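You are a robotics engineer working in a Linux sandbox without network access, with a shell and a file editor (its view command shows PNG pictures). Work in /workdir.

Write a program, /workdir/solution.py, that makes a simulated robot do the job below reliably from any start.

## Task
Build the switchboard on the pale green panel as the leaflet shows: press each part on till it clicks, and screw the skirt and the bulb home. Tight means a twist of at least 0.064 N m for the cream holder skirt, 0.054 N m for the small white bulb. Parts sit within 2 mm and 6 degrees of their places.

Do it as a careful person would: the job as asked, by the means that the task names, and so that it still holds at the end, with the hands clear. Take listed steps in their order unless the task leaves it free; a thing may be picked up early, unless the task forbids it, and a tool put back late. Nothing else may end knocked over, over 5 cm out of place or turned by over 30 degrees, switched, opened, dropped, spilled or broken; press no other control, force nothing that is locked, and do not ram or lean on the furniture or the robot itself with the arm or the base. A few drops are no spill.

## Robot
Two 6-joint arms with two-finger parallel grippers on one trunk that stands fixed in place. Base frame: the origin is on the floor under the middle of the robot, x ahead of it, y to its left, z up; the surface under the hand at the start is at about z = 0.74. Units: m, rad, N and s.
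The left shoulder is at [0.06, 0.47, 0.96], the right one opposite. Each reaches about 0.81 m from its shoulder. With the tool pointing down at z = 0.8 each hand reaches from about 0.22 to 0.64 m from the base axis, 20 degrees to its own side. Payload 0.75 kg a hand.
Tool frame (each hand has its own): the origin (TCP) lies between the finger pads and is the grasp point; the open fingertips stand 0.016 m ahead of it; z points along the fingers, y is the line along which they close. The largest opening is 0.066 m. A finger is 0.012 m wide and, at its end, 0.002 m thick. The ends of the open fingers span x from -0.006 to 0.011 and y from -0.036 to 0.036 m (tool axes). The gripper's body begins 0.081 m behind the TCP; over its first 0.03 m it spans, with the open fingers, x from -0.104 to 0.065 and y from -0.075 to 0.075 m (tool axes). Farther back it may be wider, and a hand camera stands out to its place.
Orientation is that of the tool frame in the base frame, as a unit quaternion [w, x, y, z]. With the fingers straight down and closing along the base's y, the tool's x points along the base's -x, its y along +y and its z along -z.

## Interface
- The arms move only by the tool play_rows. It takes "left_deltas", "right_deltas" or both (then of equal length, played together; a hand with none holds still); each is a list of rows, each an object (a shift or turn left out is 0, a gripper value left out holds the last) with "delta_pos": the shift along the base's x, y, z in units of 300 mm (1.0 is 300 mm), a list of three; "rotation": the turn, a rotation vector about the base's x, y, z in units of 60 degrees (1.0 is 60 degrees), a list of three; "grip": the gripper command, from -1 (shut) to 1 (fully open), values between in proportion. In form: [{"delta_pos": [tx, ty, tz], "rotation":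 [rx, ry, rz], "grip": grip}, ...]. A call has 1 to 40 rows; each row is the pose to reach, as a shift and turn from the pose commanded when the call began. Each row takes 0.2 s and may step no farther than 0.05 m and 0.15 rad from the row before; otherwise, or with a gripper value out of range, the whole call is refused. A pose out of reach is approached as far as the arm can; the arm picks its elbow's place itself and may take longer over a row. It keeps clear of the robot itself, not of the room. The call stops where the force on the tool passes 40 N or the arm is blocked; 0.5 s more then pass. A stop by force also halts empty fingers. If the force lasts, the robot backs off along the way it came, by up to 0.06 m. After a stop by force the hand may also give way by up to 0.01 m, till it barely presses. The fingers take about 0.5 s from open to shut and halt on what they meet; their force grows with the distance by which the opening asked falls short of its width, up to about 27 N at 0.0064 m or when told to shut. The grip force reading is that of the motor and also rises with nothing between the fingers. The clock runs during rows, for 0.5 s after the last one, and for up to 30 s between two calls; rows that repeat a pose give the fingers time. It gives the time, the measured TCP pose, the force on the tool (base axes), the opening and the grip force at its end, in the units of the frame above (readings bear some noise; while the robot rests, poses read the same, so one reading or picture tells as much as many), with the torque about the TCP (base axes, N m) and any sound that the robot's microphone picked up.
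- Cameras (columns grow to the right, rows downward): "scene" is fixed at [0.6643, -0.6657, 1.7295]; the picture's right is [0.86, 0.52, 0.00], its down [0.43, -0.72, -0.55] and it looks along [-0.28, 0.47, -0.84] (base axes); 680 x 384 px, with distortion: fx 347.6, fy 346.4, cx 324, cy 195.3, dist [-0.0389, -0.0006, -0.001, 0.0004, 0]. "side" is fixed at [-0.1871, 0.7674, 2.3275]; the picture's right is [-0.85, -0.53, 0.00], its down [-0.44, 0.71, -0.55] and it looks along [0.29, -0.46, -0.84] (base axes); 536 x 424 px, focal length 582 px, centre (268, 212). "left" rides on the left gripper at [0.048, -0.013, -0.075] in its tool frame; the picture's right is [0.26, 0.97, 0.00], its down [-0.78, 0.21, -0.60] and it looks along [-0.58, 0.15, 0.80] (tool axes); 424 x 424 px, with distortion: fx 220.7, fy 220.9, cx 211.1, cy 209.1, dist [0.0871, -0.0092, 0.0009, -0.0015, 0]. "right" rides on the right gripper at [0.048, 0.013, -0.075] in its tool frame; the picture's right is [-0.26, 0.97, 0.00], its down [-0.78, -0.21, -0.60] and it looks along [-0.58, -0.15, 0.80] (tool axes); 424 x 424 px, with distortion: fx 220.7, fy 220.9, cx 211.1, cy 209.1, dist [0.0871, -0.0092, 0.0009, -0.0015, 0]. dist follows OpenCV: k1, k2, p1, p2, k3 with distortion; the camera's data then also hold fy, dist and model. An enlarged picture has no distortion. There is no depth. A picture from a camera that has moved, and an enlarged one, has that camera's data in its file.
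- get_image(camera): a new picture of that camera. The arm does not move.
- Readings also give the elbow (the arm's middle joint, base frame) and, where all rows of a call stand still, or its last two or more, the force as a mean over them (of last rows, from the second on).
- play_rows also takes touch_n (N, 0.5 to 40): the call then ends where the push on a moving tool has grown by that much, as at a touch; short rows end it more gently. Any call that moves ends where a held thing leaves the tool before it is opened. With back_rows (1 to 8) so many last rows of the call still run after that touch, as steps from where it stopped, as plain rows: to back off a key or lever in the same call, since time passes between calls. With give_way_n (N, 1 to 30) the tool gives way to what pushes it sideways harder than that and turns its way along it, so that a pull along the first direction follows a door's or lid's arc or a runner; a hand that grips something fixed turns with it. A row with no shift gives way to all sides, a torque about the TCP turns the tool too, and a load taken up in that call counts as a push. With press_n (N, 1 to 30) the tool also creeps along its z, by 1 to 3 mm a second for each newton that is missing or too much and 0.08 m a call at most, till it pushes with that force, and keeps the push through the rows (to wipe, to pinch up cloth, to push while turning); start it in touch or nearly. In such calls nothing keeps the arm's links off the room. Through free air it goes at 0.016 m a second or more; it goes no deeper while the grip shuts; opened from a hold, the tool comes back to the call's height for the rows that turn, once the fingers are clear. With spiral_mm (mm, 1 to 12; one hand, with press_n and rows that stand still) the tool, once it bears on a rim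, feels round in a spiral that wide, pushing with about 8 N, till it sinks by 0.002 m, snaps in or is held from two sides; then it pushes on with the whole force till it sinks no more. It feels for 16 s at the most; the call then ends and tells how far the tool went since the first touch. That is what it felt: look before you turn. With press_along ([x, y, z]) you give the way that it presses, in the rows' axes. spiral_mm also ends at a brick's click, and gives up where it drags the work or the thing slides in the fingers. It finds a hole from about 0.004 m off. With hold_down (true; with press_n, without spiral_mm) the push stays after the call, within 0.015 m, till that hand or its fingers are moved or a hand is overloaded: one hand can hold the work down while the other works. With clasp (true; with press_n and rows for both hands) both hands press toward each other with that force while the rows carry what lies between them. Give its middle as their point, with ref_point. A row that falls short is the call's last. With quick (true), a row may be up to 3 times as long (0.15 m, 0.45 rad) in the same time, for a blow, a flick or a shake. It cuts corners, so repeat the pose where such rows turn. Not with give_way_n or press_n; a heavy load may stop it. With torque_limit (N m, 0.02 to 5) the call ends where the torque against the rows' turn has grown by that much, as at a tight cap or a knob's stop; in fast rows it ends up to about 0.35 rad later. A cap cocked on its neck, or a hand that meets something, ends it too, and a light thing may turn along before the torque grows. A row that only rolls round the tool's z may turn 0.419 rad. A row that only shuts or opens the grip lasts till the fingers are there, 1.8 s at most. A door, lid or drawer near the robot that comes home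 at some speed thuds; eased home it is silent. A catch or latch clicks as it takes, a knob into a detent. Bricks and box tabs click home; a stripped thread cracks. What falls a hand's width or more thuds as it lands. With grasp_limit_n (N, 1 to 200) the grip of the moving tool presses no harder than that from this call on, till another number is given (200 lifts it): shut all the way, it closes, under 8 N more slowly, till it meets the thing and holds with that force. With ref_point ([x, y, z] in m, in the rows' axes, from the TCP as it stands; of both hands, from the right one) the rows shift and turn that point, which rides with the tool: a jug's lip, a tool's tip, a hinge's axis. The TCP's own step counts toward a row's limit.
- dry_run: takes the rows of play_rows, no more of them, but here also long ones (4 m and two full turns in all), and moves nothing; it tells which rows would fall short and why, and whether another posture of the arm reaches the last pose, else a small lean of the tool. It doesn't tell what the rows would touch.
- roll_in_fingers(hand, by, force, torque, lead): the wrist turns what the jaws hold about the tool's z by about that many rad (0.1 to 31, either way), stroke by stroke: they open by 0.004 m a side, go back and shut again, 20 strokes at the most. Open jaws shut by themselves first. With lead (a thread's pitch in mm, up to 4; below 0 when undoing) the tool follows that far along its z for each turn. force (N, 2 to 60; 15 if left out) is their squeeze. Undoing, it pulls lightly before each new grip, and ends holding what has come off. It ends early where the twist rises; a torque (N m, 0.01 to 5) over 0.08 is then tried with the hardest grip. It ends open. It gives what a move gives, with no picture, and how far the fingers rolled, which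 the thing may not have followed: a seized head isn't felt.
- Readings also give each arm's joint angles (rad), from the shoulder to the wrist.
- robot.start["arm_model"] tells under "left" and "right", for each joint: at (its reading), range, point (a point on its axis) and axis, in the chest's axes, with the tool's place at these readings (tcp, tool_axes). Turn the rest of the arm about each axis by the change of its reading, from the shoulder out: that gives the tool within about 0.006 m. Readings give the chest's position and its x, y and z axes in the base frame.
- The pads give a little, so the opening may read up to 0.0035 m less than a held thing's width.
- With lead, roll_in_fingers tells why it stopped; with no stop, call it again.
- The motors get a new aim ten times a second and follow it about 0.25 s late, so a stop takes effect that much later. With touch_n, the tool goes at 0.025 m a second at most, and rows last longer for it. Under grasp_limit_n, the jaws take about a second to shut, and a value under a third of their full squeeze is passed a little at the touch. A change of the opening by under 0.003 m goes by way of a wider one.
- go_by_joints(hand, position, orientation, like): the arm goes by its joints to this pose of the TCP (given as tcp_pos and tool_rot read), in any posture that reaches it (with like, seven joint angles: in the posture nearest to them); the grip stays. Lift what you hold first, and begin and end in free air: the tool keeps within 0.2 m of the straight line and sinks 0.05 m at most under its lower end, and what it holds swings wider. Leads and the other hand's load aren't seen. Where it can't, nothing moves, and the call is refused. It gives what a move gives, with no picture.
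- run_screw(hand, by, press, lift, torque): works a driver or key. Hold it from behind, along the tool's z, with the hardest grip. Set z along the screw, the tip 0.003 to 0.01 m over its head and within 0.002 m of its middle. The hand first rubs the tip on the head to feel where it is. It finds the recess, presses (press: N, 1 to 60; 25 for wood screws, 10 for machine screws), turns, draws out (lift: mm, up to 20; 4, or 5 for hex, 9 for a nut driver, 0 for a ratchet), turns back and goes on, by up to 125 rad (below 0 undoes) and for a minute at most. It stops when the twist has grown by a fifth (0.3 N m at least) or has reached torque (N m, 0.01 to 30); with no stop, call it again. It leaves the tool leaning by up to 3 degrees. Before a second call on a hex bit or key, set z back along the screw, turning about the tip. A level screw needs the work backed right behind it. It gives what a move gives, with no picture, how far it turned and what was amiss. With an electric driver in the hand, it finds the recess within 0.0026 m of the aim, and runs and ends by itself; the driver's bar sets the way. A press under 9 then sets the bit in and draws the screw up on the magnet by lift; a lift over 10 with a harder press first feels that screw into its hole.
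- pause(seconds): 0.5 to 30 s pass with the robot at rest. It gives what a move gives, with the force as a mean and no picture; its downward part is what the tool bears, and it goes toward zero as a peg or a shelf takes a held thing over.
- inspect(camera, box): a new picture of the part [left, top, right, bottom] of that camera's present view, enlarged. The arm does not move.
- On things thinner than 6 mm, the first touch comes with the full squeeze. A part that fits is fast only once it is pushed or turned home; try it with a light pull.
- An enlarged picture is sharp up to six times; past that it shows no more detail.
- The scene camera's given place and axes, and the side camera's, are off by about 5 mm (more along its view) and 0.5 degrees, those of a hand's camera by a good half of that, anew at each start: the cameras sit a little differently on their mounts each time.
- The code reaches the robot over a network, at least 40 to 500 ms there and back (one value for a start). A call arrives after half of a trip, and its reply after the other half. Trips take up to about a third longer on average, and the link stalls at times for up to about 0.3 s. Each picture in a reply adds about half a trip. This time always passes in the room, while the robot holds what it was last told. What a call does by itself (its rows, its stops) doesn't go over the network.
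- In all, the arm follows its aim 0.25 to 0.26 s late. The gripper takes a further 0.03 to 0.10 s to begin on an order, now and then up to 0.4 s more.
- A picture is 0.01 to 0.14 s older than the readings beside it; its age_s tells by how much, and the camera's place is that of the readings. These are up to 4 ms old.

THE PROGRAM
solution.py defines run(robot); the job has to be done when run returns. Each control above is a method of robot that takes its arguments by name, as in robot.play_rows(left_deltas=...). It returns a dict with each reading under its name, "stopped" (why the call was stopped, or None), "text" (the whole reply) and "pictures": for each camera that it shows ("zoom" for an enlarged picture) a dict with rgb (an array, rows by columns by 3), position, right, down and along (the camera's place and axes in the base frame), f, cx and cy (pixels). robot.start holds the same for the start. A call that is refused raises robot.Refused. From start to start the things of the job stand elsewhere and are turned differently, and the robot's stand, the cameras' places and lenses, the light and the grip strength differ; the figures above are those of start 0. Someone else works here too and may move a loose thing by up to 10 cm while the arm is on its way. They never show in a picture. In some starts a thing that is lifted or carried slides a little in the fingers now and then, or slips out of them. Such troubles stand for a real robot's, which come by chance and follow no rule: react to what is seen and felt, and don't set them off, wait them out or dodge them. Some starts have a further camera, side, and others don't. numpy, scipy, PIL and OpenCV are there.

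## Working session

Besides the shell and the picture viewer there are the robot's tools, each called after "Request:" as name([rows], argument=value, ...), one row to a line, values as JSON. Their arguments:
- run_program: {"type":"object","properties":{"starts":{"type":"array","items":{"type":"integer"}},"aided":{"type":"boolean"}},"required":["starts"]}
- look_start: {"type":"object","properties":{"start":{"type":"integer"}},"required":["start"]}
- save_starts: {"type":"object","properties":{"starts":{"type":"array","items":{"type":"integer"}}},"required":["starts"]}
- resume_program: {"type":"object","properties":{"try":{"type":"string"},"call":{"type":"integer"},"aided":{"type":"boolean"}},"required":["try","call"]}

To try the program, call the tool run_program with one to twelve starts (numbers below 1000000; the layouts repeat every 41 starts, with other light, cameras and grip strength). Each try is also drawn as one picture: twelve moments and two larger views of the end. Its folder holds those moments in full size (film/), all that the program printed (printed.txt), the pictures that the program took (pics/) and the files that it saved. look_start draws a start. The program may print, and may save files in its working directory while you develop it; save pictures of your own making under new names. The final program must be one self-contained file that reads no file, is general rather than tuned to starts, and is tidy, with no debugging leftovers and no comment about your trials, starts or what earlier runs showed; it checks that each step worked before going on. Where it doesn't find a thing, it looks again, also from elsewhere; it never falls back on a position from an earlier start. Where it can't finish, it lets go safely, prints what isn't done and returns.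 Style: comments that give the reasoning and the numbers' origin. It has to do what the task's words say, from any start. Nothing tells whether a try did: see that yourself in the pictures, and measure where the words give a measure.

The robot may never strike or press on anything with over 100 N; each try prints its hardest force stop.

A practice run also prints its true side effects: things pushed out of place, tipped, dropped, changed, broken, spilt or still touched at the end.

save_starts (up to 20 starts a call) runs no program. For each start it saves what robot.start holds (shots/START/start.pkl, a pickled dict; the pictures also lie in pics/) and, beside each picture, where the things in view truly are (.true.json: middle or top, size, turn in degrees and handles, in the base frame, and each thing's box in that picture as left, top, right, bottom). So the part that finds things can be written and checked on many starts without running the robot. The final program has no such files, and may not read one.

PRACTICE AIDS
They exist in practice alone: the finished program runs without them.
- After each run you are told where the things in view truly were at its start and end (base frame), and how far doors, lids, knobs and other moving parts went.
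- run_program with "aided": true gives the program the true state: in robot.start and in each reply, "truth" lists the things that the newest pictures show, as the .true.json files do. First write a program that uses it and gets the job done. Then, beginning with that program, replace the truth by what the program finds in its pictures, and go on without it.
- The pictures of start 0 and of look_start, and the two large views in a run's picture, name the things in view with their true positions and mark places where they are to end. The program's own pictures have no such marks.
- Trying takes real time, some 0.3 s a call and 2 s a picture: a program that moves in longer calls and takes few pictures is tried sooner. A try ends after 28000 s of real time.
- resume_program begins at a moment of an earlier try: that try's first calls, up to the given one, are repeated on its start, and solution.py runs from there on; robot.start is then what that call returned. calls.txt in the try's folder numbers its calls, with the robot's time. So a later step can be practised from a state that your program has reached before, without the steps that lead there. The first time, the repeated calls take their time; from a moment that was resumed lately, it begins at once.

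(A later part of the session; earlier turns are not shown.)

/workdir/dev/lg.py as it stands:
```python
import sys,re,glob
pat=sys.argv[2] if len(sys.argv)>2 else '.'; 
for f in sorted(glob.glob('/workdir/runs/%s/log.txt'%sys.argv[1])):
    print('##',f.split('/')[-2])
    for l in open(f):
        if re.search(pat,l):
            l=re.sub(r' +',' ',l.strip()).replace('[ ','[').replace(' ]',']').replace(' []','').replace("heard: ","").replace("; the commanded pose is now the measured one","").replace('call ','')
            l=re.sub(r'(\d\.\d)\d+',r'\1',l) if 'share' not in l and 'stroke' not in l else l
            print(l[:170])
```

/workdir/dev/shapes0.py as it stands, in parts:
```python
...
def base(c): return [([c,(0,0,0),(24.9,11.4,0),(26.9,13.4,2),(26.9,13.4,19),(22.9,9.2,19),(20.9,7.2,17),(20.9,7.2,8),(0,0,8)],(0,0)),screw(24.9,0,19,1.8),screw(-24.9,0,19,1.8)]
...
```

Request:
run_program(starts=[3,6,12,16])

```text
start 3: the program ran to its end; ended at 986 s after 526 calls; force stops 0; side effects: none; picture: runs/020_start3/film.png
truly, at the start (base frame, m): black circuit breaker middle [0.511, 0.171, 0.77], turned -57.0 degrees; white fuse base middle [0.377, 0.355, 0.749], turned -21.0 degrees; white fuse carrier middle [0.492, 0.277, 0.762], turned 60.0 degrees; brown fuse base middle [0.435, 0.242, 0.758], turned -178.0 degrees; brown fuse carrier middle [0.483, 0.361, 0.753], turned -82.0 degrees; cream light switch middle [0.3, -0.181, 0.757], turned -93.0 degrees; cream light switch middle [0.356, 0.177, 0.761], turned 113.0 degrees; cream light switch middle [0.623, 0.034, 0.757], turned -107.0 degrees; rubber cable bush middle [0.515, 0.062, 0.757], turned 116.0 degrees; rubber cable bush middle [0.518, -0.276, 0.757], turned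 -12.0 degrees; pilot lamp body middle [0.651, 0.161, 0.752], turned 104.0 degrees; red lamp lens middle [0.287, 0.009, 0.748], turned 125.0 degrees; grey fan regulator middle [0.617, -0.341, 0.763], turned -21.0 degrees; black regulator knob middle [0.457, -0.384, 0.757], turned 118.0 degrees; outlet contact base middle [0.341, -0.481, 0.759], turned 89.0 degrees; white outlet cover middle [0.307, -0.232, 0.753], turned 89.0 degrees
truly, at the end (base frame, m): black circuit breaker middle [0.511, 0.171, 0.77], turned -57.0 degrees; white fuse base middle [0.377, 0.355, 0.749], turned -21.0 degrees; white fuse carrier middle [0.492, 0.277, 0.762], turned 60.0 degrees; brown fuse base middle [0.435, 0.242, 0.758], turned -177.0 degrees; brown fuse carrier middle [0.483, 0.361, 0.753], turned -82.0 degrees; cream light switch middle [0.3, -0.181, 0.757], turned -93.0 degrees; cream light switch middle [0.356, 0.177, 0.761], turned 113.0 degrees; cream light switch middle [0.623, 0.035, 0.757], turned -106.0 degrees; rubber cable bush middle [0.515, 0.062, 0.757], turned 116.0 degrees; rubber cable bush middle [0.518, -0.276, 0.757], turned -12.0 degrees; pilot lamp body middle [0.699, 0.136, 0.752], turned 103.0 degrees; red lamp lens middle [0.287, 0.009, 0.748], turned 125.0 degrees; grey fan regulator middle [0.405, -0.15, 0.78], turned 180.0 degrees; black regulator knob middle [0.405, -0.15, 0.795], turned 63.0 degrees; outlet contact base middle [0.405, -0.219, 0.773], turned -90.0 degrees; white outlet cover middle [0.405, -0.219, 0.782], turned 90.0 degrees
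FAILED Trouble(Trouble('no grasp takes the lamp body to its seat'))

start 6: the program ran to its end; ended at 759 s after 451 calls; force stops 0; side effects: none; picture: runs/020_start6/film.png
truly, at the start (base frame, m): black circuit breaker middle [0.615, 0.344, 0.768], turned -24.0 degrees; white fuse base middle [0.509, 0.358, 0.758], turned -168.0 degrees; white fuse carrier middle [0.616, 0.188, 0.753], turned -174.0 degrees; brown fuse base middle [0.511, 0.487, 0.749], turned 128.0 degrees; brown fuse carrier middle [0.416, 0.524, 0.753], turned -24.0 degrees; cream light switch middle [0.624, 0.069, 0.752], turned -170.0 degrees; cream light switch middle [0.383, 0.273, 0.761], turned -54.0 degrees; cream light switch middle [0.3, 0.25, 0.757], turned -62.0 degrees; rubber cable bush middle [0.491, 0.18, 0.757], turned -45.0 degrees; rubber cable bush middle [0.323, -0.097, 0.757], turned 157.0 degrees; pilot lamp body middle [0.319, 0.387, 0.761], turned 129.0 degrees; red lamp lens middle [0.279, 0.426, 0.748], turned 75.0 degrees; grey fan regulator middle [0.366, -0.421, 0.761], turned -104.0 degrees; black regulator knob middle [0.277, 0.015, 0.748], turned 21.0 degrees; outlet contact base middle [0.304, -0.278, 0.756], turned 0.0 degrees; white outlet cover middle [0.41, -0.162, 0.755], turned 30.0 degrees
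truly, at the end (base frame, m): black circuit breaker middle [0.616, 0.344, 0.768], turned -23.0 degrees; white fuse base middle [0.509, 0.358, 0.758], turned -168.0 degrees; white fuse carrier middle [0.616, 0.188, 0.753], turned -174.0 degrees; brown fuse base middle [0.511, 0.487, 0.749], turned 128.0 degrees; brown fuse carrier middle [0.416, 0.524, 0.753], turned -24.0 degrees; cream light switch middle [0.624, 0.069, 0.752], turned -170.0 degrees; cream light switch middle [0.383, 0.273, 0.761], turned -54.0 degrees; cream light switch middle [0.299, 0.25, 0.757], turned -62.0 degrees; rubber cable bush middle [0.491, 0.18, 0.757], turned -45.0 degrees; rubber cable bush middle [0.323, -0.097, 0.757], turned 157.0 degrees; pilot lamp body middle [0.495, -0.002, 0.776], turned 14.0 degrees; red lamp lens middle [0.495, -0.003, 0.79], turned -120.0 degrees; grey fan regulator middle [0.404, 0.0, 0.78], turned 90.0 degrees; black regulator knob middle [0.404, 0.0, 0.795], turned -150.0 degrees; outlet contact base middle [0.404, -0.069, 0.773], turned -90.0 degrees; white outlet cover middle [0.404, -0.069, 0.782], turned -89.0 degrees
FAILED Trouble(Trouble('the lens is not to be seen in its seat'))

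start 12: the program ran to its end; ended at 734 s after 421 calls; force stops 0; side effects: none; picture: runs/020_start12/film.png
truly, at the start (base frame, m): black circuit breaker middle [0.359, 0.265, 0.77], turned -49.0 degrees; white fuse base middle [0.425, 0.444, 0.749], turned 120.0 degrees; white fuse carrier middle [0.287, 0.177, 0.753], turned -177.0 degrees; brown fuse base middle [0.337, 0.46, 0.749], turned -169.0 degrees; brown fuse carrier middle [0.541, 0.176, 0.762], turned -61.0 degrees; cream light switch middle [0.69, 0.303, 0.752], turned -172.0 degrees; cream light switch middle [0.621, 0.266, 0.757], turned -123.0 degrees; cream light switch middle [0.344, 0.329, 0.761], turned 83.0 degrees; rubber cable bush middle [0.283, 0.111, 0.748], turned 159.0 degrees; rubber cable bush middle [0.476, 0.202, 0.757], turned 40.0 degrees; pilot lamp body middle [0.632, 0.443, 0.752], turned 107.0 degrees; red lamp lens middle [0.562, 0.394, 0.757], turned -178.0 degrees; grey fan regulator middle [0.389, -0.286, 0.766], turned -87.0 degrees; black regulator knob middle [0.33, -0.291, 0.757], turned -70.0 degrees; outlet contact base middle [0.438, -0.509, 0.75], turned 82.0 degrees; white outlet cover middle [0.403, -0.437, 0.755], turned -2.0 degrees
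truly, at the end (base frame, m): black circuit breaker middle [0.359, 0.265, 0.77], turned -49.0 degrees; white fuse base middle [0.425, 0.444, 0.749], turned 120.0 degrees; white fuse carrier middle [0.287, 0.177, 0.753], turned -177.0 degrees; brown fuse base middle [0.337, 0.46, 0.749], turned -169.0 degrees; brown fuse carrier middle [0.541, 0.176, 0.762], turned -61.0 degrees; cream light switch middle [0.69, 0.303, 0.752], turned -172.0 degrees; cream light switch middle [0.622, 0.266, 0.757], turned -123.0 degrees; cream light switch middle [0.344, 0.329, 0.761], turned 83.0 degrees; rubber cable bush middle [0.366, 0.06, 0.772], turned 25.0 degrees; rubber cable bush middle [0.476, 0.202, 0.757], turned 40.0 degrees; pilot lamp body middle [0.496, -0.052, 0.776], turned 142.0 degrees; red lamp lens middle [0.496, -0.052, 0.789], turned 25.0 degrees; grey fan regulator middle [0.405, -0.05, 0.78], turned 180.0 degrees; black regulator knob middle [0.405, -0.05, 0.795], turned 41.0 degrees; outlet contact base middle [0.405, -0.119, 0.773], turned 90.0 degrees; white outlet cover middle [0.405, -0.119, 0.782], turned -90.0 degrees

start 16: the program ran to its end; ended at 612 s after 357 calls; force stops 0; side effects: none; picture: runs/020_start16/film.png
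truly, at the start (base frame, m): black circuit breaker middle [0.581, 0.083, 0.77], turned 140.0 degrees; white fuse base middle [0.685, 0.33, 0.749], turned -169.0 degrees; white fuse carrier middle [0.339, 0.287, 0.762], turned 121.0 degrees; brown fuse base middle [0.476, 0.459, 0.749], turned -153.0 degrees; brown fuse carrier middle [0.574, 0.352, 0.762], turned 41.0 degrees; cream light switch middle [0.293, 0.205, 0.752], turned 9.0 degrees; cream light switch middle [0.461, 0.358, 0.761], turned 36.0 degrees; cream light switch middle [0.355, 0.414, 0.757], turned 0.0 degrees; rubber cable bush middle [0.496, 0.184, 0.757], turned 51.0 degrees; rubber cable bush middle [0.564, 0.303, 0.757], turned -83.0 degrees; pilot lamp body middle [0.528, 0.336, 0.761], turned 109.0 degrees; red lamp lens middle [0.386, 0.361, 0.757], turned 44.0 degrees; grey fan regulator middle [0.597, -0.288, 0.766], turned 147.0 degrees; black regulator knob middle [0.306, -0.383, 0.753], turned -5.0 degrees; outlet contact base middle [0.412, -0.47, 0.755], turned 25.0 degrees; white outlet cover middle [0.529, -0.417, 0.755], turned 36.0 degrees
truly, at the end (base frame, m): black circuit breaker middle [0.581, 0.083, 0.77], turned 140.0 degrees; white fuse base middle [0.685, 0.33, 0.749], turned -169.0 degrees; white fuse carrier middle [0.339, 0.287, 0.762], turned 121.0 degrees; brown fuse base middle [0.476, 0.459, 0.749], turned -153.0 degrees; brown fuse carrier middle [0.574, 0.352, 0.762], turned 41.0 degrees; cream light switch middle [0.293, 0.205, 0.752], turned 9.0 degrees; cream light switch middle [0.461, 0.358, 0.761], turned 36.0 degrees; cream light switch middle [0.355, 0.415, 0.757], turned 0.0 degrees; rubber cable bush middle [0.496, 0.184, 0.757], turned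 51.0 degrees; rubber cable bush middle [0.564, 0.303, 0.757], turned -83.0 degrees; pilot lamp body middle [0.495, -0.052, 0.777], turned -43.0 degrees; red lamp lens middle [0.495, -0.052, 0.791], turned -171.0 degrees; grey fan regulator middle [0.403, -0.05, 0.78], turned 180.0 degrees; black regulator knob middle [0.403, -0.05, 0.795], turned -170.0 degrees; outlet contact base middle [0.416, -0.109, 0.777], turned 89.0 degrees; white outlet cover middle [0.416, -0.109, 0.787], turned -91.0 degrees
FAILED Trouble(Trouble('the lens is not to be seen in its seat'))
```

```bash
cd /workdir; python3 dev/lg.py '020_*' 'STOP|TROUBLE|Error|!!|=====|balance|after|TEST|popped|gripped' | cut -c1-150 | sed 's/press_on>//; s/mend>push_home>/tip>/' | awk '/^##|^=====|^TEST|^STOP/{printf "\n"} {printf "%s; ", $0}' | sed "s/===== ('//; s/', '[a-z 12]*', [0-9.]*, [0-9]*)//"
```

```text
## 020_start12; !! 56 ["stopped in row 2 (left hand): the force on the tool changed by as much as was asked; the commanded pose now lies on the row's line, as far alo; 
STOP stopped in row 2 (left hand): the force [0.0 0.0 0.4 -0.0 0.0 -0.0] creep [0.0 0.0 -0.0 -0. 0.0 0.0] lag [-0.0 -0.0 -0.1 -0.0 0.1 0.1]; 
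STOP None [-0.0 0.7 -0.8 -0.0 0.6 -0.0] creep [0.0 -0.0 0.1 0. -0.1 -0.0] lag [-0.0 0.3 -0.2 -0.1 0.3 0.2]; 
regulator; !! 129 press_on>press ['snap']; balance 0; 
knob; !! 157 relax ['snap, pop']; balance 1; 
outlet base; !! 197 press_on>press ['snap']; balance 0; 
cover; !! 232 tip>press ['snap']; balance 0; 
TEST cover pull ('p', '20', 't'); gripped 0; !! 245 test ['pop']; popped k3 [0.1 0.2 1.4] [-0.1 -0.1 0.1] [3.4 3.6 -6.4] 43.1 ['pop']; !! 248 test>press ['snap']; after p 0; 
lamp body; !! 274 press_on>press ['snap']; balance 0; 
lens; !! 312 tip>press ['snap']; balance 0; 
bush; !! 337 press_on>press ['snap']; balance 0; 
TEST bush pull ('p', 'o', 't'); gripped 0; popped k12 [1.1 -1.7 10.2] [-0.2 -0.3 0.1] [-7. 9.5 -12.5] 12.7; 
holder; !! 394 press_on>press ['snap']; balance 0; 
TEST holder twist ('p', '3', '6', '12', '20', 't'); gripped 0; popped k12 [-0.2 0.5 0.1] [0.9 0.5 -3.0] [-0.1 2.2 -2.] 30.5; 
## 020_start16; !! 59 ["stopped in row 2 (left hand): the force on the tool changed by as much as was asked; the commanded pose now lies on the row's line, as far alo; 
STOP stopped in row 2 (left hand): the force [0.0 0.4 0.1 -0.0 0.1 -0.1] creep [0. 0. 0.0 0. -0.0 -0.] lag [0.0 0.0 -0.2 -0.0 0.1 0.0]; 
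STOP None [0. 0.5 -0.3 0.0 0.5 -0.1] creep [0. 0.0 -0.0 -0. 0.0 0.0] lag [-0.0 0.4 -0.1 0.1 0.3 0.1]; 
regulator; !! 132 press_on>press ['snap']; balance 0; 
knob; !! 180 tip>steer ['snap']; balance 0; 
outlet base; !! 207 press_on>press ['snap']; !! 210 let_go>move ['pop']; balance 1; 
cover; !! 241 tip>press ['snap']; balance 0; 
TEST cover pull ('p', '3', '6', '12', '20', 't'); gripped 0; popped k12 [10.6 9.1 25.0] [1.9 -2.5 -0.0] [-0.1 -0.7 -7.7] 43.1; 
lamp body; !! 297 press_on>press ['snap']; balance 0; 
lens; !! 329 slide_in>steer ['pop']; TROUBLE the lens is not to be seen in its seat tip>see_seated; TROUBLE the lens is not to be seen in its seat tip>see_seated; TROUBLE the lens is not to be seen in its seat tip>see_seated; dump(job,'%02d'%k); log('=====',STEPS[k]); job.do_step(STEPS[k]); 
## 020_start3; !! 56 ["stopped in row 2 (right hand): the force on the tool changed by as much as was asked; the commanded pose now lies on the row's line, as far al; 
STOP stopped in row 2 (right hand): the force [0.0 0.2 0.1 0.0 0.0 -0.3] creep [-0.0 0.0 0.0 0.2 0.0 -0.3] lag [-0.0 -0.6 -0.1 0.2 0.2 -0.5]; 
STOP out of reach [0.0 0.2 -0.0 -0.5 0.2 0.1] creep [0. -0. 0.0 0.0 -0.0 -0.0] lag [-0. 0.2 -0.1 -0.6 0.4 0.2]; 
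regulator; !! 137 press_on>press ['snap']; balance 0; 
knob; TROUBLE stuck press_on; !! 172 recover ['pop']; !! 186 slide_in>steer ['snap']; !! 196 tip>press ['snap']; balance 0; 
outlet base; !! 223 press_on>press ['snap']; balance 0; 
cover; !! 258 tip>press ['snap']; balance 0; 
TEST cover pull ('t',); gripped 0; popped k12 [1.0 0.4 5.8] [0.3 -0.3 0.1] [-6.4 -4. -16.4] 43.3; 
lamp body; TROUBLE the lamp body is not where it was take>see_lying; TROUBLE no grasp takes the lamp body to its seat taking>taking; TROUBLE no grasp takes the lamp body to its seat taking>taking; TROUBLE no grasp takes the lamp body to its seat taking>taking; TROUBLE no grasp takes the lamp body to its seat taking>taking; TROUBLE no grasp takes the lamp body to its seat taking>taking; TROUBLE no grasp takes the lamp body to its seat taking>taking; TROUBLE no grasp takes the lamp body to its seat taking>taking; TROUBLE no grasp takes the lamp body to its seat taking>taking; TROUBLE no grasp takes the lamp body to its seat taking>taking; TROUBLE no grasp takes the lamp body to its seat taking>taking; TROUBLE no grasp takes the lamp body to its seat taking>taking; TROUBLE no grasp takes the lamp body to its seat taking>taking; TROUBLE no grasp takes the lamp body to its seat taking>taking; TROUBLE no grasp takes the lamp body to its seat taking>taking; TROUBLE no grasp takes the lamp body to its seat taking>taking; dump(job,'%02d'%k); log('=====',STEPS[k]); job.do_step(STEPS[k]); 
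## 020_start6; !! 58 ["stopped in row 1 (left hand): the force on the tool changed by as much as was asked; the commanded pose now lies on the row's line, as far alo; 
STOP stopped in row 1 (left hand): the force [-0.1 2.2 -0.1 0.2 0.3 0.0] creep [0.0 0.0 -0.0 -0. 0.0 0.0] lag [-0.0 0.1 -1.0 0.0 1.0 0.1]; 
STOP None [-0.0 2.1 0.3 0.0 0.0 0.1] creep [0.0 -0. 0.3 -0.1 -0.0 -0.0] lag [-0.0 0.2 -0.1 0.1 0.2 0.0]; 
regulator; !! 136 press_on>slide_in>steer ['snap']; balance 0; 
knob; TROUBLE stuck press_on; TROUBLE stuck press_on; !! 221 tip>steer ['snap']; balance 0; 
outlet base; !! 270 press_on>slide_in>steer ['snap']; balance 0; 
cover; !! 310 tip>press ['snap']; balance 0; 
TEST cover pull ('p', 'o', 't'); gripped 0; !! 322 test ['pop']; popped k2 [-0.2 0.1 1.8] [0.1 0.2 0.1] [-3.4 -2.7 -7.5] 43.1 ['pop']; !! 325 test>press ['snap']; after p 0; 
lamp body; TROUBLE the lamp body did not click press_on; TROUBLE no free way for the hand press_on>line_up>bring>travel>find_way; !! 397 press_on>press ['snap']; balance 0; 
lens; TROUBLE the lens is not to be seen in its seat tip>see_seated; TROUBLE the lens is not to be seen in its seat tip>see_seated; TROUBLE the lens is not to be seen in its seat tip>see_seated; dump(job,'%02d'%k); log('=====',STEPS[k]); job.do_step(STEPS[k]); 
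```

```bash
cd /workdir && grep -h "stopped in row" runs/020_start12/log.txt runs/016_start0/log.txt | head -3 | cut -c1-300; grep -m2 -o "commanded pose now.\{0,200\}" -r runs/020_start12/ --include=calls.txt; python3 dev/lg.py '020_start3' '.' | sed -n "/===== ('knob/,/===== ('outlet/p" | cut -c1-110 | grep -v "see\b\|plan\|lying" | head -50
```

```text
  !! call 56  ["stopped in row 2 (left hand): the force on the tool changed by as much as was asked; the commanded pose now lies on the row's line, as far along as th"]
STOP stopped in row 2 (left hand): the force  [ 0.03  0.09  0.46 -0.02  0.05 -0.02] creep [ 0.01  0.01 -0.05 -0.    0.03  0.01] lag [-0.04 -0.06 -0.17 -0.03  0.13  0.16]
  !! call 794 secure>screw_home>stroke ['stopped in row 14 (right hand): the torque grew by the amount asked; the commanded pose is now the measured one']
===== ('knob', 'regulator', 24, 10)
at [0.5 0.6 0.9] [2.7 0.6 5.1]
015_held share 0.67 w 22.5 [2.33 0.23 -0.45] [0.18 1.95 -0.01]
016_held share 0.74 w 22.5 [0.26 0.15 -0.54] [0.08 -0.19 -0.]
017_panel share 0.67 [0.11 -0.36 -0.21] [-0.05 -0.17 0.04]
near [-0.0 -0.7 17.0] [-0.1 0.2 0.1] [-10. -10.9 2.4] 22.5
018_held share 0.73 w 22.5 [-0.02 0.04 -0.02] [-0.2 -0.23 -0.]
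019_panel share 0.67 [0.22 -0.36 -0.04] [0.02 -0.04 0.47]
step [1.1 0.5 16.1] [-0.0 -0.4 0.0] [-1.6 -1. 4.2] 22.5
step [-0.5 -0.7 11.5] [-0.1 0.3 0.0] [-3.1 -4.9 3.3] 22.5
mouth [0.0 0.5 13.3] [0.1 0.1 -0.0] [-5.3 -7.9 -2.3] 22.5
in0 [0.8 0.7 11.9] [0.0 0.1 -0.0] [-6.7 -6.9 3.2] 22.5
in0 [0.7 0.4 11.4] [-0.0 0.2 -0.0] [-2.8 -3. 6.6] 22.5
in1 [0.6 0.3 11.2] [-0.0 0.2 -0.0] [-2.8 -2.3 7.9] 22.5
in2 [0.0 -0.0 10.1] [-0.1 0.3 -0.0] [3.6 2. 7.4] 22.5
in2 [-0.1 -0.0 9.8] [-0.1 0.3 -0.0] [2.2 0.1 8.7] 22.5
in3 [-0.2 -0.7 9.3] [-0.1 0.3 0.0] [1. 3.2 9.3] 22.5
in4 [-0.1 -0.9 9.0] [-0.1 0.3 0.0] [-11.7 -9.2 7.9] 22.5
in5 [-0.0 -0.8 8.8] [-0.1 0.3 -0.2] [-6.9 -8.2 9.] 22.5
TROUBLE stuck press_on
!! 172 recover ['pop']
020_held share 0.73 w 22.5 [0.05 -0.02 -0.05] [0.11 0.45 -0.]
021_held share 0.74 w 22.5 [-0. 0. 0.04] [0.03 -0.12 0.01]
022_panel share 0.66 [0.42 0.48 0.] [-0.33 -0.08 -0.24]
near [0.0 -0.0 19.5] [0.1 0.1 0.0] [-9.2 -10.2 3.1] 22.5
023_held share 0.74 w 22.5 [0.01 -0.01 -0.05] [-0. -0.04 -0.]
024_panel share 0.67 [0.67 0.47 -0.13] [-0.44 -0.09 -0.3]
step [-0.5 -0.4 14.6] [-0. 0.4 0.2] [-9.8 -10.6 2.] 22.5
step [-0.1 0.0 13.6] [-0. 0.4 0.2] [-4.1 -4.1 4.1] 22.5
mouth [-0.1 0.0 13.6] [-0. 0.4 0.2] [-4.1 -4.1 4.1] 22.5
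in0 [1.0 0.5 12.3] [0.0 -0.0 0.0] [0.7 2.3 4.8] 22.5
in0 [0.7 0.5 11.6] [-0.2 0.0 -0.0] [-5.1 -5.7 4.9] 22.5
in0 [0.6 0.4 11.4] [-0.2 0.0 -0.0] [-1.2 0.5 5.6] 22.5
in1 [0.6 0.2 11.2] [-0.2 0.0 -0.0] [-0.9 -0.1 5.5] 22.5
in2 [-0.1 0.0 10.1] [-0.1 0.1 -0.2] [3. 2. 6.5] 22.5
in2 [-0.3 0.0 9.8] [-0.1 0.1 -0.2] [2.7 0.7 5.9] 22.5
!! 186 press_on>slide_in>steer ['snap']
in3 [-0.5 -0.4 9.4] [-0.1 0.1 0.0] [-1.9 1.3 7.8] 22.5 ['snap']
025_panel share 0.71 [0.03 0.14 -0.17] [-0.1 -0.22 -0.19]
026_seated share 0.61 [-0.42 -0.41 1.03] [-0.73 0.71 -0.03]
027_panel share 0.73 [-0.06 0.02 -0.16] [-0.05 -0.12 -0.19]
028_seated share 0.59 [-0.47 -0.43 0.42] [-1.08 1.09 0.]
tips [0.3 -0.0 0.8] [-1.8 -0.7 5.5]
!! 196 mend>push_home>press ['snap']
F4 [-0.3 0.2 -0.8] [-6.6 -5.4 2.8]
029_panel share 0.74 [-0.03 0.07 -0.08] [-0.04 -0.05 -0.08]
030_seated share 0.62 [-0.79 -0.45 -0.5] [-1.76 2.04 0.01]
balance 0
== state 15 199 t 315 real 286
===== ('outlet base', 'outlet base', 0, 4)
```

```bash
cd /workdir && python3 dev/lg.py '020_*' '^ *(near|step|mouth)' | awk '/^##/{next} {gsub(/[\[\]]/,""); n[$1]++; a[$1]+=$2*$2+$3*$3; z[$1]+=$4; zz[$1]+=$4*$4; if($2*$2+$3*$3>m[$1]) m[$1]=$2*$2+$3*$3} END{for(k in n) print k,n[k],"rms",sqrt(a[k]/n[k]),"max",sqrt(m[k])}'; python3 dev/lg.py '020_start6' '.' | sed -n "/===== ('knob/,/===== ('outlet/p" | cut -c1-100 | grep -v "see\b\|plan\|lying" | head -44
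```

```text
step 48 rms 0.930614 max 2.68701
near 29 rms 1.35214 max 3.75366
mouth 28 rms 0.425944 max 0.7
===== ('knob', 'regulator', 24, 10)
at [0.1 0.8 -0.6] [-0.5 -0.9 4.2]
017_held share 0.78 w 22.8 [-1.48 -0.82 -0.71] [0.16 2.06 -0.04]
018_held share 0.78 w 22.8 [-0.07 -0.04 0.15] [0.35 -0.44 -0.07]
019_panel share 0.62 [0.4 0.29 -0.57] [0.2 -0.04 -0.1]
near [-1.1 -0.3 19.2] [0.2 0.4 -0.0] [1.9 4. 5.2] 22.8
020_held share 0.79 w 22.8 [0.06 -0.01 -0.09] [0.29 0.23 -0.06]
021_panel share 0.67 [0.67 0.25 -0.42] [0.32 -0.09 -0.]
step [-1.9 -1.9 12.7] [0.3 1.3 0.0] [-6.9 -7.8 3.8] 22.8
mouth [-0.2 0.1 13.3] [0.2 0.6 -0.0] [5.9 6.8 0.5] 22.8
in0 [0.6 0.8 12.2] [0. 0.3 0.3] [-5.4 -5.8 4.7] 22.8
in0 [0.6 0.8 12.0] [0. 0.3 0.3] [-4.6 -5.8 6.8] 22.8
in1 [0.6 0.9 12.0] [0. 0.3 0.3] [-4.5 -6.1 7.4] 22.8
in2 [0.6 1.2 11.8] [0.1 0.2 0.0] [-1.7 -4.4 7.8] 22.8
in3 [0.5 1.0 11.9] [0.1 0.2 0.3] [-4.8 -4.5 6.1] 22.8
in4 [0.6 0.9 12.0] [0.1 0.2 0.2] [-1.9 -1.2 8.3] 22.8
in5 [0.7 1.2 12.0] [0.1 0.2 0.0] [-12.9 -18.5 6.] 22.8
TROUBLE stuck press_on
022_held share 0.80 w 22.8 [-0.03 0.01 -0.02] [0.07 0.2 -0.02]
023_held share 0.81 w 22.8 [0.02 -0.04 0.03] [0.12 -0.25 -0.05]
024_panel share 0.67 [0.2 0.24 -0.32] [0.24 -0.09 -0.02]
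near [0.4 0.2 19.2] [-0.0 0.1 0.2] [0.4 1.2 5.9] 22.8
025_held share 0.81 w 22.8 [-0. -0. 0.01] [0.1 0.04 -0.04]
026_panel share 0.66 [0.03 0.13 -0.59] [0.25 -0.09 -0.04]
step [0.0 -0.4 15.2] [-0.1 0.6 -0.1] [-1.9 -2.8 5.7] 22.8
step [0. -0.6 13.2] [-0.1 0.6 -0.1] [-1.1 -1.4 4.5] 22.8
mouth [0. -0.6 13.2] [-0.1 0.6 -0.1] [-1.1 -1.4 4.5] 22.8
in0 [-0.4 1.0 12.2] [0.2 0.3 -0.1] [-3.3 -3.7 7.5] 22.8
in0 [-0.5 1.0 11.8] [0.2 0.3 -0.0] [-2.9 -2.5 7.6] 22.8
in1 [-0.4 0.9 11.3] [0.4 0.4 -0.0] [-2.5 -1.8 7.8] 22.8
in2 [-0.4 0.7 10.8] [-0.0 0.4 -0.0] [-4.3 -5.4 7.1] 22.8
in3 [-0.5 0.4 10.5] [-0.0 0.5 0.0] [-2.9 -1.9 7.5] 22.8
in4 [-0.5 0.2 10.3] [-0.0 0.5 0.3] [-5.2 -4.8 7.9] 22.8
in5 [-0.5 0.4 10.0] [-0.0 0.5 0.3] [-14.7 -19.7 8.] 22.8
TROUBLE stuck press_on
027_held share 0.77 w 22.8 [0.03 0.01 -0.1] [0.08 0.24 -0.03]
place: direct inf via 0.3 + 7.7 [0.4 -0.2 0.7] up 1.0
028_held share 0.81 w 22.8 [-0.02 -0. 0.11] [0.02 -0.05 -0.02]
down [-0.1 0.2 1.1] [-8.5 -4.5 8.2]
at [0.0 0.6 0.6] [-5.2 -2.3 5.3]
032_held share 0.78 w 22.7 [0.83 0.66 -0.37] [0.08 1.71 -0.03]
033_held share 0.78 w 22.7 [0.11 0.06 -0.18] [-0.04 -0.1 -0.04]
034_panel share 0.65 [0.6 0.42 -0.4] [0.2 -0.08 -0.03]
near [-0.1 0.4 18.9] [0.0 0.2 -0.0] [2.1 5.2 5.2] 22.7
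```

```bash
cd /workdir && cat dev/ov2.py; python3 dev/lg.py '020_start6' 'seated|=====' | tail -5;  python3 dev/lg.py '020_start12' 'seated|=====' | sed -n 1,22p; grep -A12 "===== ('lens" runs/020_start12/log.txt | grep held
```

```text
import sys; sys.path.insert(0,'/workdir/dev')
from util import *
S=int(sys.argv[1]); n=int(sys.argv[2]); ims=[]
for a in sys.argv[3:]:
    d,pat=a.split(':')
    for p in pat.split(','):
        for f in sorted(glob.glob('/workdir/runs/%s/ov_%s*.jpg'%(d,p))):
            im=cv2.resize(cv2.imread(f)[...,::-1],(S,S),interpolation=cv2.INTER_AREA).copy(); cv2.putText(im,d.split('start')[-1]+' '+f.split('ov_')[-1][:-4],(3,14),0,.45,(255,255,0),1,cv2.LINE_AA); ims.append(im)
save('a.png',grid(ims,min(n,len(ims)))); print(len(ims))
111_seated share 0.00 [0. 0. 0.] [0. 0. 0.]
TROUBLE the lens is not to be seen in its seat mend>push_home>see_seated
116_seated share 0.00 [0. 0. 0.] [0. 0. 0.]
TROUBLE the lens is not to be seen in its seat mend>push_home>see_seated
dump(job,'%02d'%k); log('=====',STEPS[k]); job.do_step(STEPS[k])
## 020_start12
===== ('regulator', 'regulator', 0, 4)
011_seated share 0.61 [-0.37 0.11 0.34] [-0.79 0.44 0.04]
===== ('knob', 'regulator', 24, 10)
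021_seated share 0.64 [0.54 -0.16 0.66] [-0.96 -0.93 0.01]
023_seated share 0.61 [0.56 -0.26 -0.28] [-1.47 -1.76 -0.02]
025_seated share 0.61 [0.58 -0.29 0.12] [-0.84 -2.13 -0.]
===== ('outlet base', 'outlet base', 0, 4)
035_seated share 0.64 [-0.46 0.43 0.91] [0.55 -0.37 0.12]
===== ('cover', 'outlet base', 13, 7)
045_seated share 0.80 [0.03 0.55 2.29] [0.46 -0.06 0.]
047_seated share 0.80 [0.4 0.49 1.9] [0.54 0.32 0.37]
049_seated share 0.80 [0.21 0.25 0.88] [0.47 0.02 0.2]
051_seated share 0.72 [-0.48 0.55 0.33] [1.09 0.07 0.18]
===== ('lamp body', 'lamp body', 0, 4)
061_seated share 0.67 [-0.09 0.13 0.29] [-0.03 -0.03 -0.01]
===== ('lens', 'lamp body', 15, 10)
071_seated share 0.70 [0.25 -0.16 3.08] [-0.65 -0.6 -0.02]
073_seated share 0.71 [0.25 -0.16 2.94] [-0.53 -0.32 -0.01]
075_seated share 0.75 [0.22 -0.1 1.58] [-0.64 -0.32 -0.02]
===== ('bush', 'bush 1', 0, 4)
085_seated share 0.77 [-0.07 0.32 0.21] [0.22 0.36 -0.]
    065_held share 0.65 w 16.9 [-1.1   0.87 -1.66] [-0.12  0.46  0.06]
    066_held share 0.62 w 17.1 [0.05 0.18 0.07] [-0.01 -0.19  0.  ]
    068_held share 0.61 w 17.1 [ 0.12  0.05 -0.4 ] [ 0.04 -0.28 -0.02]
```

```bash
cd /workdir && python3 dev/ov2.py 380 4 020_start12:020_p,021_seated,025_seated,065_held,068_held,075_seated 020_start3:018_held 020_start6:111_seated
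```

```text
8
```

View /workdir/view/a.png

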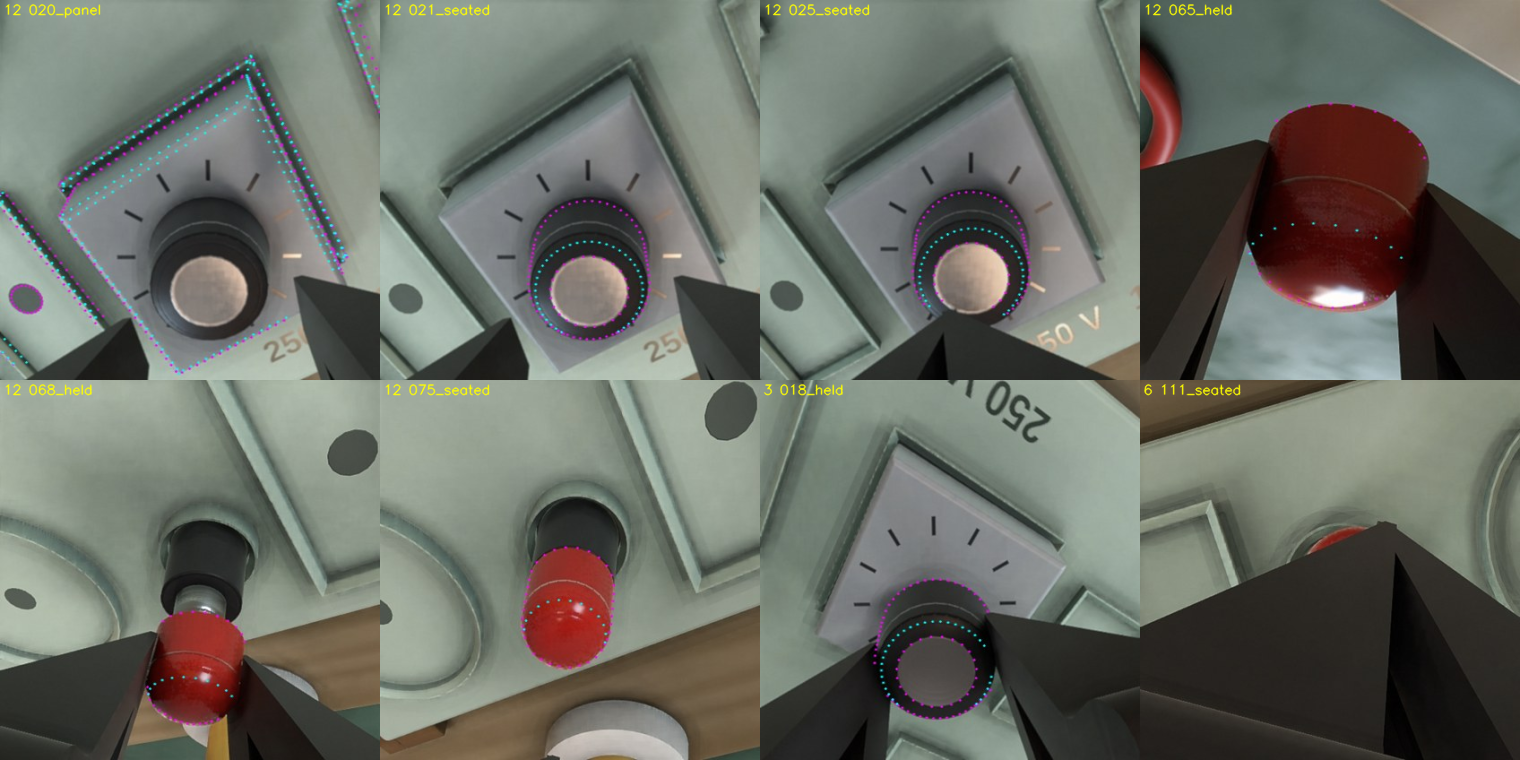

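```bash
cd /workdir && cat src/f_fit.py && sed -n 1,75p src/d_shapes.py && cat dev/fit6.py
```

```text
# ---------------------------------------------------------------------------------------------
# Fitting a shape to the edges in pictures
# ---------------------------------------------------------------------------------------------

def slopes(view):
    """The picture's structure tensor, on a scale that gives dark things their contrast too."""
    if not hasattr(view, "tensor"):
        light = cv2.GaussianBlur(np.log(view.rgb.astype(np.float32) + 14), (0, 0), 1.1)
        gx, gy = (cv2.Sobel(light, -1, k, 1 - k) / 8 for k in (1, 0))
        view.tensor = np.dstack([(gx * gx).mean(2), (gx * gy).mean(2), (gy * gy).mean(2)])
    return view.tensor


def match_edges(shape, pose, view, blur, screens):
    """Compare the shape's outline with the picture, looking some `blur` metres to each side.

    Gives for each sample that should show: its point, the direction in which it can be told
    to move, how far the picture's edge lies that way, its weight, and how well it is found.
    """
    ids, marks = shape.outline(carry(inverse(pose), view.eye[None])[0])
    points, ways = carry(pose, shape.edge_points[ids]), shape.edge_ways[ids] @ pose[:3, :3].T
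    pixels, depth = view.project(points)
    keep = view.contains(pixels, 4) & ~hidden(points, view.eye, screens)
    if keep.sum() < 6:
        return None
    points, ways, pixels, depth = points[keep], ways[keep], pixels[keep], depth[keep]
    across = np.cross(unit(points - view.eye), ways)
    weights = marks[keep] * shape.edge_lengths[ids[keep]] * np.linalg.norm(across, axis=1)
    across = unit(across)
    run = unit(view.project(points + 1e-4 * ways)[0] - pixels)
    normal = np.c_[-run[:, 1], run[:, 0]]
    scale = ((view.project(points + 1e-4 * across)[0] - pixels) * normal).sum(1) / 1e-4
    normal, scale = normal * np.sign(scale)[:, None], np.maximum(np.abs(scale), 1)
    width = np.maximum(blur * scale, 0.8)[:, None]
    reach = int(min(2.6 * np.median(width), 60)) + 2
    steps = np.arange(-reach, reach + 1)
    line = (pixels[:, None] + steps[:, None] * normal[:, None]).astype(np.float32)
    xx, xy, yy = np.moveaxis(cv2.remap(slopes(view), line, None, cv2.INTER_LINEAR), -1, 0)
    nx, ny = normal[:, :1], normal[:, 1:]
    power = np.maximum(xx * nx * nx + 2 * xy * nx * ny + yy * ny * ny, 1e-10)
    slope = np.sqrt(power)
    before, here, after = slope[:, :-2], slope[:, 1:-1], slope[:, 2:]
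    offsets = steps[1:-1] + 0.5 * (before - after) / np.minimum(before - 2 * here + after, -1e-6)
    # An edge counts by its slope (0.015 a pixel is thrice the grain) and if it runs the right way.
    strength = ((here >= before) & (here > after)) * here ** 2 / (here ** 2 + 0.015 ** 2)
    strength *= np.minimum(power / (xx + yy + 1e-10), 1)[:, 1:-1] ** 5
    belief = strength * np.exp(-0.5 * (offsets / width) ** 2)
    found = belief.max(1)
    belief *= strength * np.sqrt(here)
    shifts = (belief * offsets).sum(1) / (belief.sum(1) + 1e-9) / scale
    return points, across, shifts, weights, found


def fit(shape, pose, views, doubt, screens=None, blurs=(2.0, 1.5, 1.0, 0.7, 0.5, 0.35, 0.3), prior=None):
    """Move a shape onto the edges in the views; gives its pose and the share of edges found.

    `doubt` is the 6 x 6 covariance (shift of the middle, turn) of the prior pose, which is the
    starting pose unless given. `screens` holds, for each view, the faces that hide things.
    """
    prior = pose if prior is None else prior
    screens = screens or [view.screens for view in views]
    stiffness, share = np.linalg.inv(doubt), 0.0
    # Each camera's own place is uncertain too, so each view may see the shape a little shifted.
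    for view in views:
        view.shift = np.zeros(3)
    for blur in np.array(blurs) * MM:
        middle = carry(pose, shape.middle[None])[0]
        astray = np.r_[middle - carry(prior, shape.middle[None])[0],
                       turn_vector(pose[:3, :3] @ prior[:3, :3].T)]
        matrix, pull, seen, due, terms = stiffness.copy(), -stiffness @ astray, 0.0, 1e-9, []
        for view, screen in zip(views, screens):
            matched = match_edges(shape, shifted(pose, view.shift), view, blur, screen)
            if matched is None:
                continue
            points, across, shifts, weights, found = matched
            seen, due = seen + weights @ found, due + weights.sum()
            rows = np.c_[across, np.cross(points - view.shift - middle, across)]
            # Each 8 mm of edge counts as one measurement, good to about the blur.
            weighted = rows.T * weights * found / (8 * MM) / (0.2 * MM + 0.6 * blur) ** 2
            own, own_pull = weighted @ rows, weighted @ (shifts + across @ view.shift)
            give = np.linalg.inv(own[:3, :3] + np.eye(3) / view.doubt ** 2)
            matrix += own - own[:, :3] @ give @ own[:3]
            pull += own_pull - own[:, :3] @ give @ own_pull[:3]
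            terms.append((view, give @ own_pull[:3], give @ own[:3]))
        step = np.linalg.solve(matrix, pull)
        for view, shift, slope in terms:
            view.shift = shift - slope @ step
        rotation = turn(step[3:])
        pose, share = frame(rotation, middle + step[:3] - rotation @ middle) @ pose, seen / due
    return pose, share
# ---------------------------------------------------------------------------------------------
# Shapes
# ---------------------------------------------------------------------------------------------

def loft(loops):
    """The flat faces (band, face, 4, 3) between loops of corners that are given in mm."""
    low, high = np.array(loops[:-1]) * MM, np.array(loops[1:]) * MM
    return np.stack([low, np.roll(low, -1, 1), np.roll(high, -1, 1), high], 2)


def sweep(rings, at=(0, 0)):
    """Flat faces through a list of rings, from the middle of the underside to that of the top.

    A ring is (radius, z) or (half length, half width, z) in mm. A word among them names the
    colour of the faces that follow. Gives corners (band, face, 4, 3), colours and roundness.
    """
    loops, colours, rounded = [], [], False
    for ring in rings:
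        if isinstance(ring, str):
            colour = ring
            continue
        rounded = len(ring) == 2
        angles = np.arange(24) * np.pi / 12
        outline = (np.c_[np.cos(angles), np.sin(angles)] * 1.004 if rounded
                   else np.array([(1, 1), (-1, 1), (-1, -1), (1, -1)]))
        loops.append(np.c_[outline * np.maximum(ring[:-1], 1e-3) + at, np.full(len(outline), ring[-1])])
        colours.append(colour)
    return loft(loops), colours[1:], rounded


def face_normals(faces):
    """Normals as long as the faces' areas."""
    return np.cross(faces[..., 2, :] - faces[..., 0, :], faces[..., 3, :] - faces[..., 1, :]) / 2


def hidden(points, eye, faces, slack=0.6 * MM):
    """Which points lie behind one of the faces, as seen from the eye."""
    corners, normals = faces - eye, face_normals(faces)
    level = (corners[:, 0] * normals).sum(1)
    corners, normals, level = corners[level < 0], normals[level < 0], level[level < 0]
    rays = (points - eye) - slack * unit(points - eye)
    behind = rays @ normals.T < level
    for k in range(4):
        behind &= rays @ np.cross(corners[:, k], corners[:, k - 1]).T >= 0
    return behind.any(1)


def spread_directions(count):
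    k = np.arange(count) + 0.5
    z, angle = 1 - 2 * k / count, k * np.pi * (3 - 5 ** 0.5)
    return np.c_[np.sqrt(1 - z * z) * np.cos(angle), np.sqrt(1 - z * z) * np.sin(angle), z]


DIRECTIONS = spread_directions(160)


class Shape:
    """A part's surface, sampled along its edges and over its faces. z is up when it is seated."""

    def __init__(self, *sweeps):
        self.rounded = sweeps[0][2]
        self.faces = np.vstack([s[0].reshape(-1, 4, 3) for s in sweeps])
        self.corners = np.unique(self.faces.reshape(-1, 3), axis=0)
        self.low, self.high = self.corners.min(0), self.corners.max(0)
        self.middle = (self.low + self.high) / 2
        self.radius = np.linalg.norm(self.corners - self.middle, axis=1).max()
        self.sweeps = sweeps
        self.sample_edges()

    def sample_edges(self):
        edges = []
        for faces, colours, rounded in self.sweeps:
            normals = unit(face_normals(faces))
            for band, k in np.ndindex(faces.shape[:2]):
                a, b, _, d = faces[band, k]
from fit3 import *
D=pickle.load(open('runs/014_start0/close.pkl','rb')); ims=[]
TT={'skirt':[(['cream',(17.5,0),(22,0),(20.1,27),(19,28),(15.5,28),(15.6,2),(17.5,0)],(0,0))],
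'holder':[(['white',(0,0),(24.5,0),(26.4,2),(26.4,14),(15,14),'brass',(15,38),(14.3,38),(12.4,36),(12.4,16),'black',(3.6,16),'brass',(0,16)],(0,0))],
'bulb':[(['steel',(0,0),(9.5,0),(12,2.5),(12,19),'white',(12.8,19),(14.5,27),(20.3,41),(22.4,48),(22.7,54),(20.8,62),(16,68.4),(8.6,73.3),(0,75)],(0,0))]}
for n,p,vs in D:
    vs=[mk(v) for v in vs]; s=build(TT[n])
    for v in vs: v.doubt=.6*MM
    rng=np.random.default_rng(0)
    p=max((fit(s,shifted(p,rng.normal(size=3)*[3,3,1]*MM),vs,lying_doubt(8,1,1 if n!='bulb' else 6,10),blurs=(5,4,3,3,2,2,1.5,1,.7)) for _ in range(8)),key=lambda e:e[1])[0]
    obs=[[vs,p]]; t=TT[n]
    for sig,its in ((1.5,(1.2,1,.8,.6,.5,.4)),(.5,(.4,.3,.25,.2,.2))): t,sh=fitdims(t,obs,its,sig)
    s=build(t); p=obs[0][1]; print(n,sh,show(t),'z',p[2,3],'tilt',angle_between(p[:3,2],UP)/DEG,'low',carry(p,s.corners)[:,2].min(),[np.round(np.linalg.norm(v.shift)*1e3,1) for v in vs])
    ims+=[draw(s,shifted(p,v.shift),v,340) for v in vs[1:]]
save('a.png',grid(ims,4))
```

```bash
cd /workdir && sed -n 75,135p src/d_shapes.py && grep -n "def lying_doubt" -A8 src/f_find.py && python3 - <<'EOF'
import pickle,glob,sys
sys.path.insert(0,'/workdir/dev')
f=sorted(glob.glob('/workdir/runs/020_start12/v_021*'))[0]
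v,p=pickle.load(open(f,'rb')); print(v.keys(), v['rgb'].shape)
EOF
du -sh runs; df -h /workdir | tail -1
```

```text
                a, b, _, d = faces[band, k]
                here, beside, below = normals[band, k], normals[band, k - 1], normals[max(band - 1, 0), k]
                # How plainly an edge shows when the faces on both sides are seen: fully where
                # the colour changes, faintly at a crease, not at all on a smooth bend.
                painted = band == 0 or colours[band] != colours[band - 1]
                edges.append((a, b, here, below, 1.0 if painted else 0.4 * (here @ below < 0.85)))
                edges.append((a, d, here, beside, 0.4 * (not rounded and here @ beside < 0.85)))
        samples = []
        for a, b, *rest in edges:
            length = np.linalg.norm(b - a)
            count = int(length / (2.2 * MM) + 0.8)
            samples += [(a + (b - a) * (k + 0.5) / count, unit(b - a), length / count, *rest)
                        for k in range(count)]
        (self.edge_points, self.edge_ways, self.edge_lengths, self.normals_a, self.normals_b,
         self.edge_marks) = map(np.array, zip(*samples))

    def sample_faces(self, count=220):
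        """Spots of equal area, and how large each of them looks from each of the DIRECTIONS."""
        colours = np.concatenate([np.repeat(s[1], s[0].shape[1]) for s in self.sweeps])
        normals = face_normals(self.faces)
        areas = np.linalg.norm(normals, axis=1)
        k = np.arange(count) + 0.5
        place = np.interp(k / count * areas.sum(), np.r_[0, np.cumsum(areas)], np.arange(len(areas) + 1))
        which, u, v = place.astype(int), place[:, None] % 1, (k[:, None] * 0.618034) % 1
        a, b, c, d = np.moveaxis(self.faces[which], 1, 0)
        # Faces narrow toward one side, so the way across is warped to keep the spots even.
        near, far = (np.linalg.norm(e, axis=1, keepdims=True) for e in (b - a, c - d))
        v = v * (near + far) / (near + np.sqrt(near ** 2 + v * (far ** 2 - near ** 2)))
        self.spots = (a + (b - a) * u) * (1 - v) + (d + (c - d) * u) * v
        self.spot_normals, self.spot_colours = unit(normals[which]), colours[which]
        self.spot_sizes = np.array([
            np.maximum(self.spot_normals @ way, 0) * ~hidden(self.spots, way, self.faces, 0.05 * MM)
            for way in DIRECTIONS]) * areas.sum() / count

    def outline(self, eye):
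        """The edge samples that show from an eye in the shape's frame, and how plainly."""
        rays = eye - self.edge_points
        front_a, front_b = (rays * self.normals_a).sum(1) > 0, (rays * self.normals_b).sum(1) > 0
        marks = np.where(front_a != front_b, 1.0, self.edge_marks * front_a)
        ids = np.flatnonzero(marks)
        lifted = self.edge_points[ids] + 0.1 * MM * (self.normals_a[ids] + self.normals_b[ids])
        ids = ids[~hidden(lifted, eye, self.faces)]
        return ids, marks[ids]


class Solid:
    """A box, or an upright cylinder, in the base frame."""

    def __init__(self, pose, low, high, rounded=False):
        low, high = np.array(low, float), np.array(high, float)
        self.pose = pose @ frame(position=(low + high) / 2)
        self.half, self.rounded = (high - low) / 2, rounded

    def distance(self, points):
        """Signed distance of each point from the surface."""
        local = np.abs((points - self.pose[:3, 3]) @ self.pose[:3, :3])
        if self.rounded:
            beyond = np.stack([np.hypot(local[..., 0], local[..., 1]) - self.half[0],
                               local[..., 2] - self.half[2]], -1)
        else:
            beyond = local - self.half
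95:def lying_doubt(shift, rise, tilt, yaw):
96-    return np.diag([shift * MM, shift * MM, rise * MM, tilt * DEG, tilt * DEG, yaw * DEG]) ** 2
97-
98-
99-def refine(kind, pose, views, room, blurs=(2.5, 2, 1.5, 1.2, 1, 0.7, 0.5, 0.4)):
100-    """Fit a loose part to the edges: flat on its floor, unless a tilted pose fits plainly better."""
101-    shape, screens = kind.shape, [np.vstack([v.screens, room.screens()]) for v in views]
102-    free, free_share = fit(shape, pose, views, lying_doubt(5, 4, 14, 15), screens, blurs)
103-    up = free[2, :3]
dict_keys(['rgb', 'f', 'centre', 'size', 'pose', 'read', 'tool', 'width', 'screens', 'doubt', 'shift']) (424, 424, 3)
2.2G	runs
/dev/vda        252G  3.8G   78G   5% /
```

```bash
cd /workdir
grep -ho "heard: [a-z, ]*" runs/*/log.txt | sort | uniq -c; sed -n '204,213p' runs/020_start16/calls.txt | cut -c1-200; python3 dev/lg.py '020_start16' '.' | sed -n "/===== ('outlet/,/===== ('cover/p" | cut -c1-110 | tail -16
```

```text
     17 heard: pop
     97 heard: snap
     13 heard: snap, pop
204 373.0 s play_rows
205 374.1 s play_rows
206 375.3 s play_rows
207 376.3 s play_rows
208 377.3 s play_rows
209 378.6 s play_rows
210 380.4 s play_rows
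211 380.7 s inspect
212 385.1 s play_rows
213 385.3 s inspect
037_panel share 0.65 [-0.22 0.35 -0.03] [0.06 0.5 0.17]
step [0.4 0.4 10.4] [-0.0 -0.1 -0.3] [1.5 2.2 4.6] 43.1
step [0.5 -0.1 7.3] [-0.0 -0.1 -0.3] [0.8 2.4 4.9] 43.1
mouth [0.5 -0.1 7.3] [-0.0 -0.1 -0.3] [0.8 2.4 4.9] 43.1
in0 [-0.5 -0.8 3.7] [-0.3 0.2 -0.0] [-2.8 -4.4 3.9] 43.1
in0 [-0.2 0.2 1.5] [-0.0 0.0 -0.0] [2. 1.2 4.4] 43.1
!! 207 press_on>press_on>press ['snap']
F4 [-0.1 -0.1 -0.4] [-0.5 -0.7 7.2]
relaxed [-0.4 0.3 0.3] [-0.0 0.1 -0.0] [5.1 4.5 0.3] 43.1
!! 210 let_go>move ['pop']
038_panel share 0.71 [-0.24 0.17 -0.25] [0.09 0.45 0.07]
039_seated share 0.66 [-0.38 -0.07 0.49] [0.32 -0.53 -0.24]
balance 1
UNBALANCED 1
== state 17 211 t 380 real 335
===== ('cover', 'outlet base', 13, 7)
```

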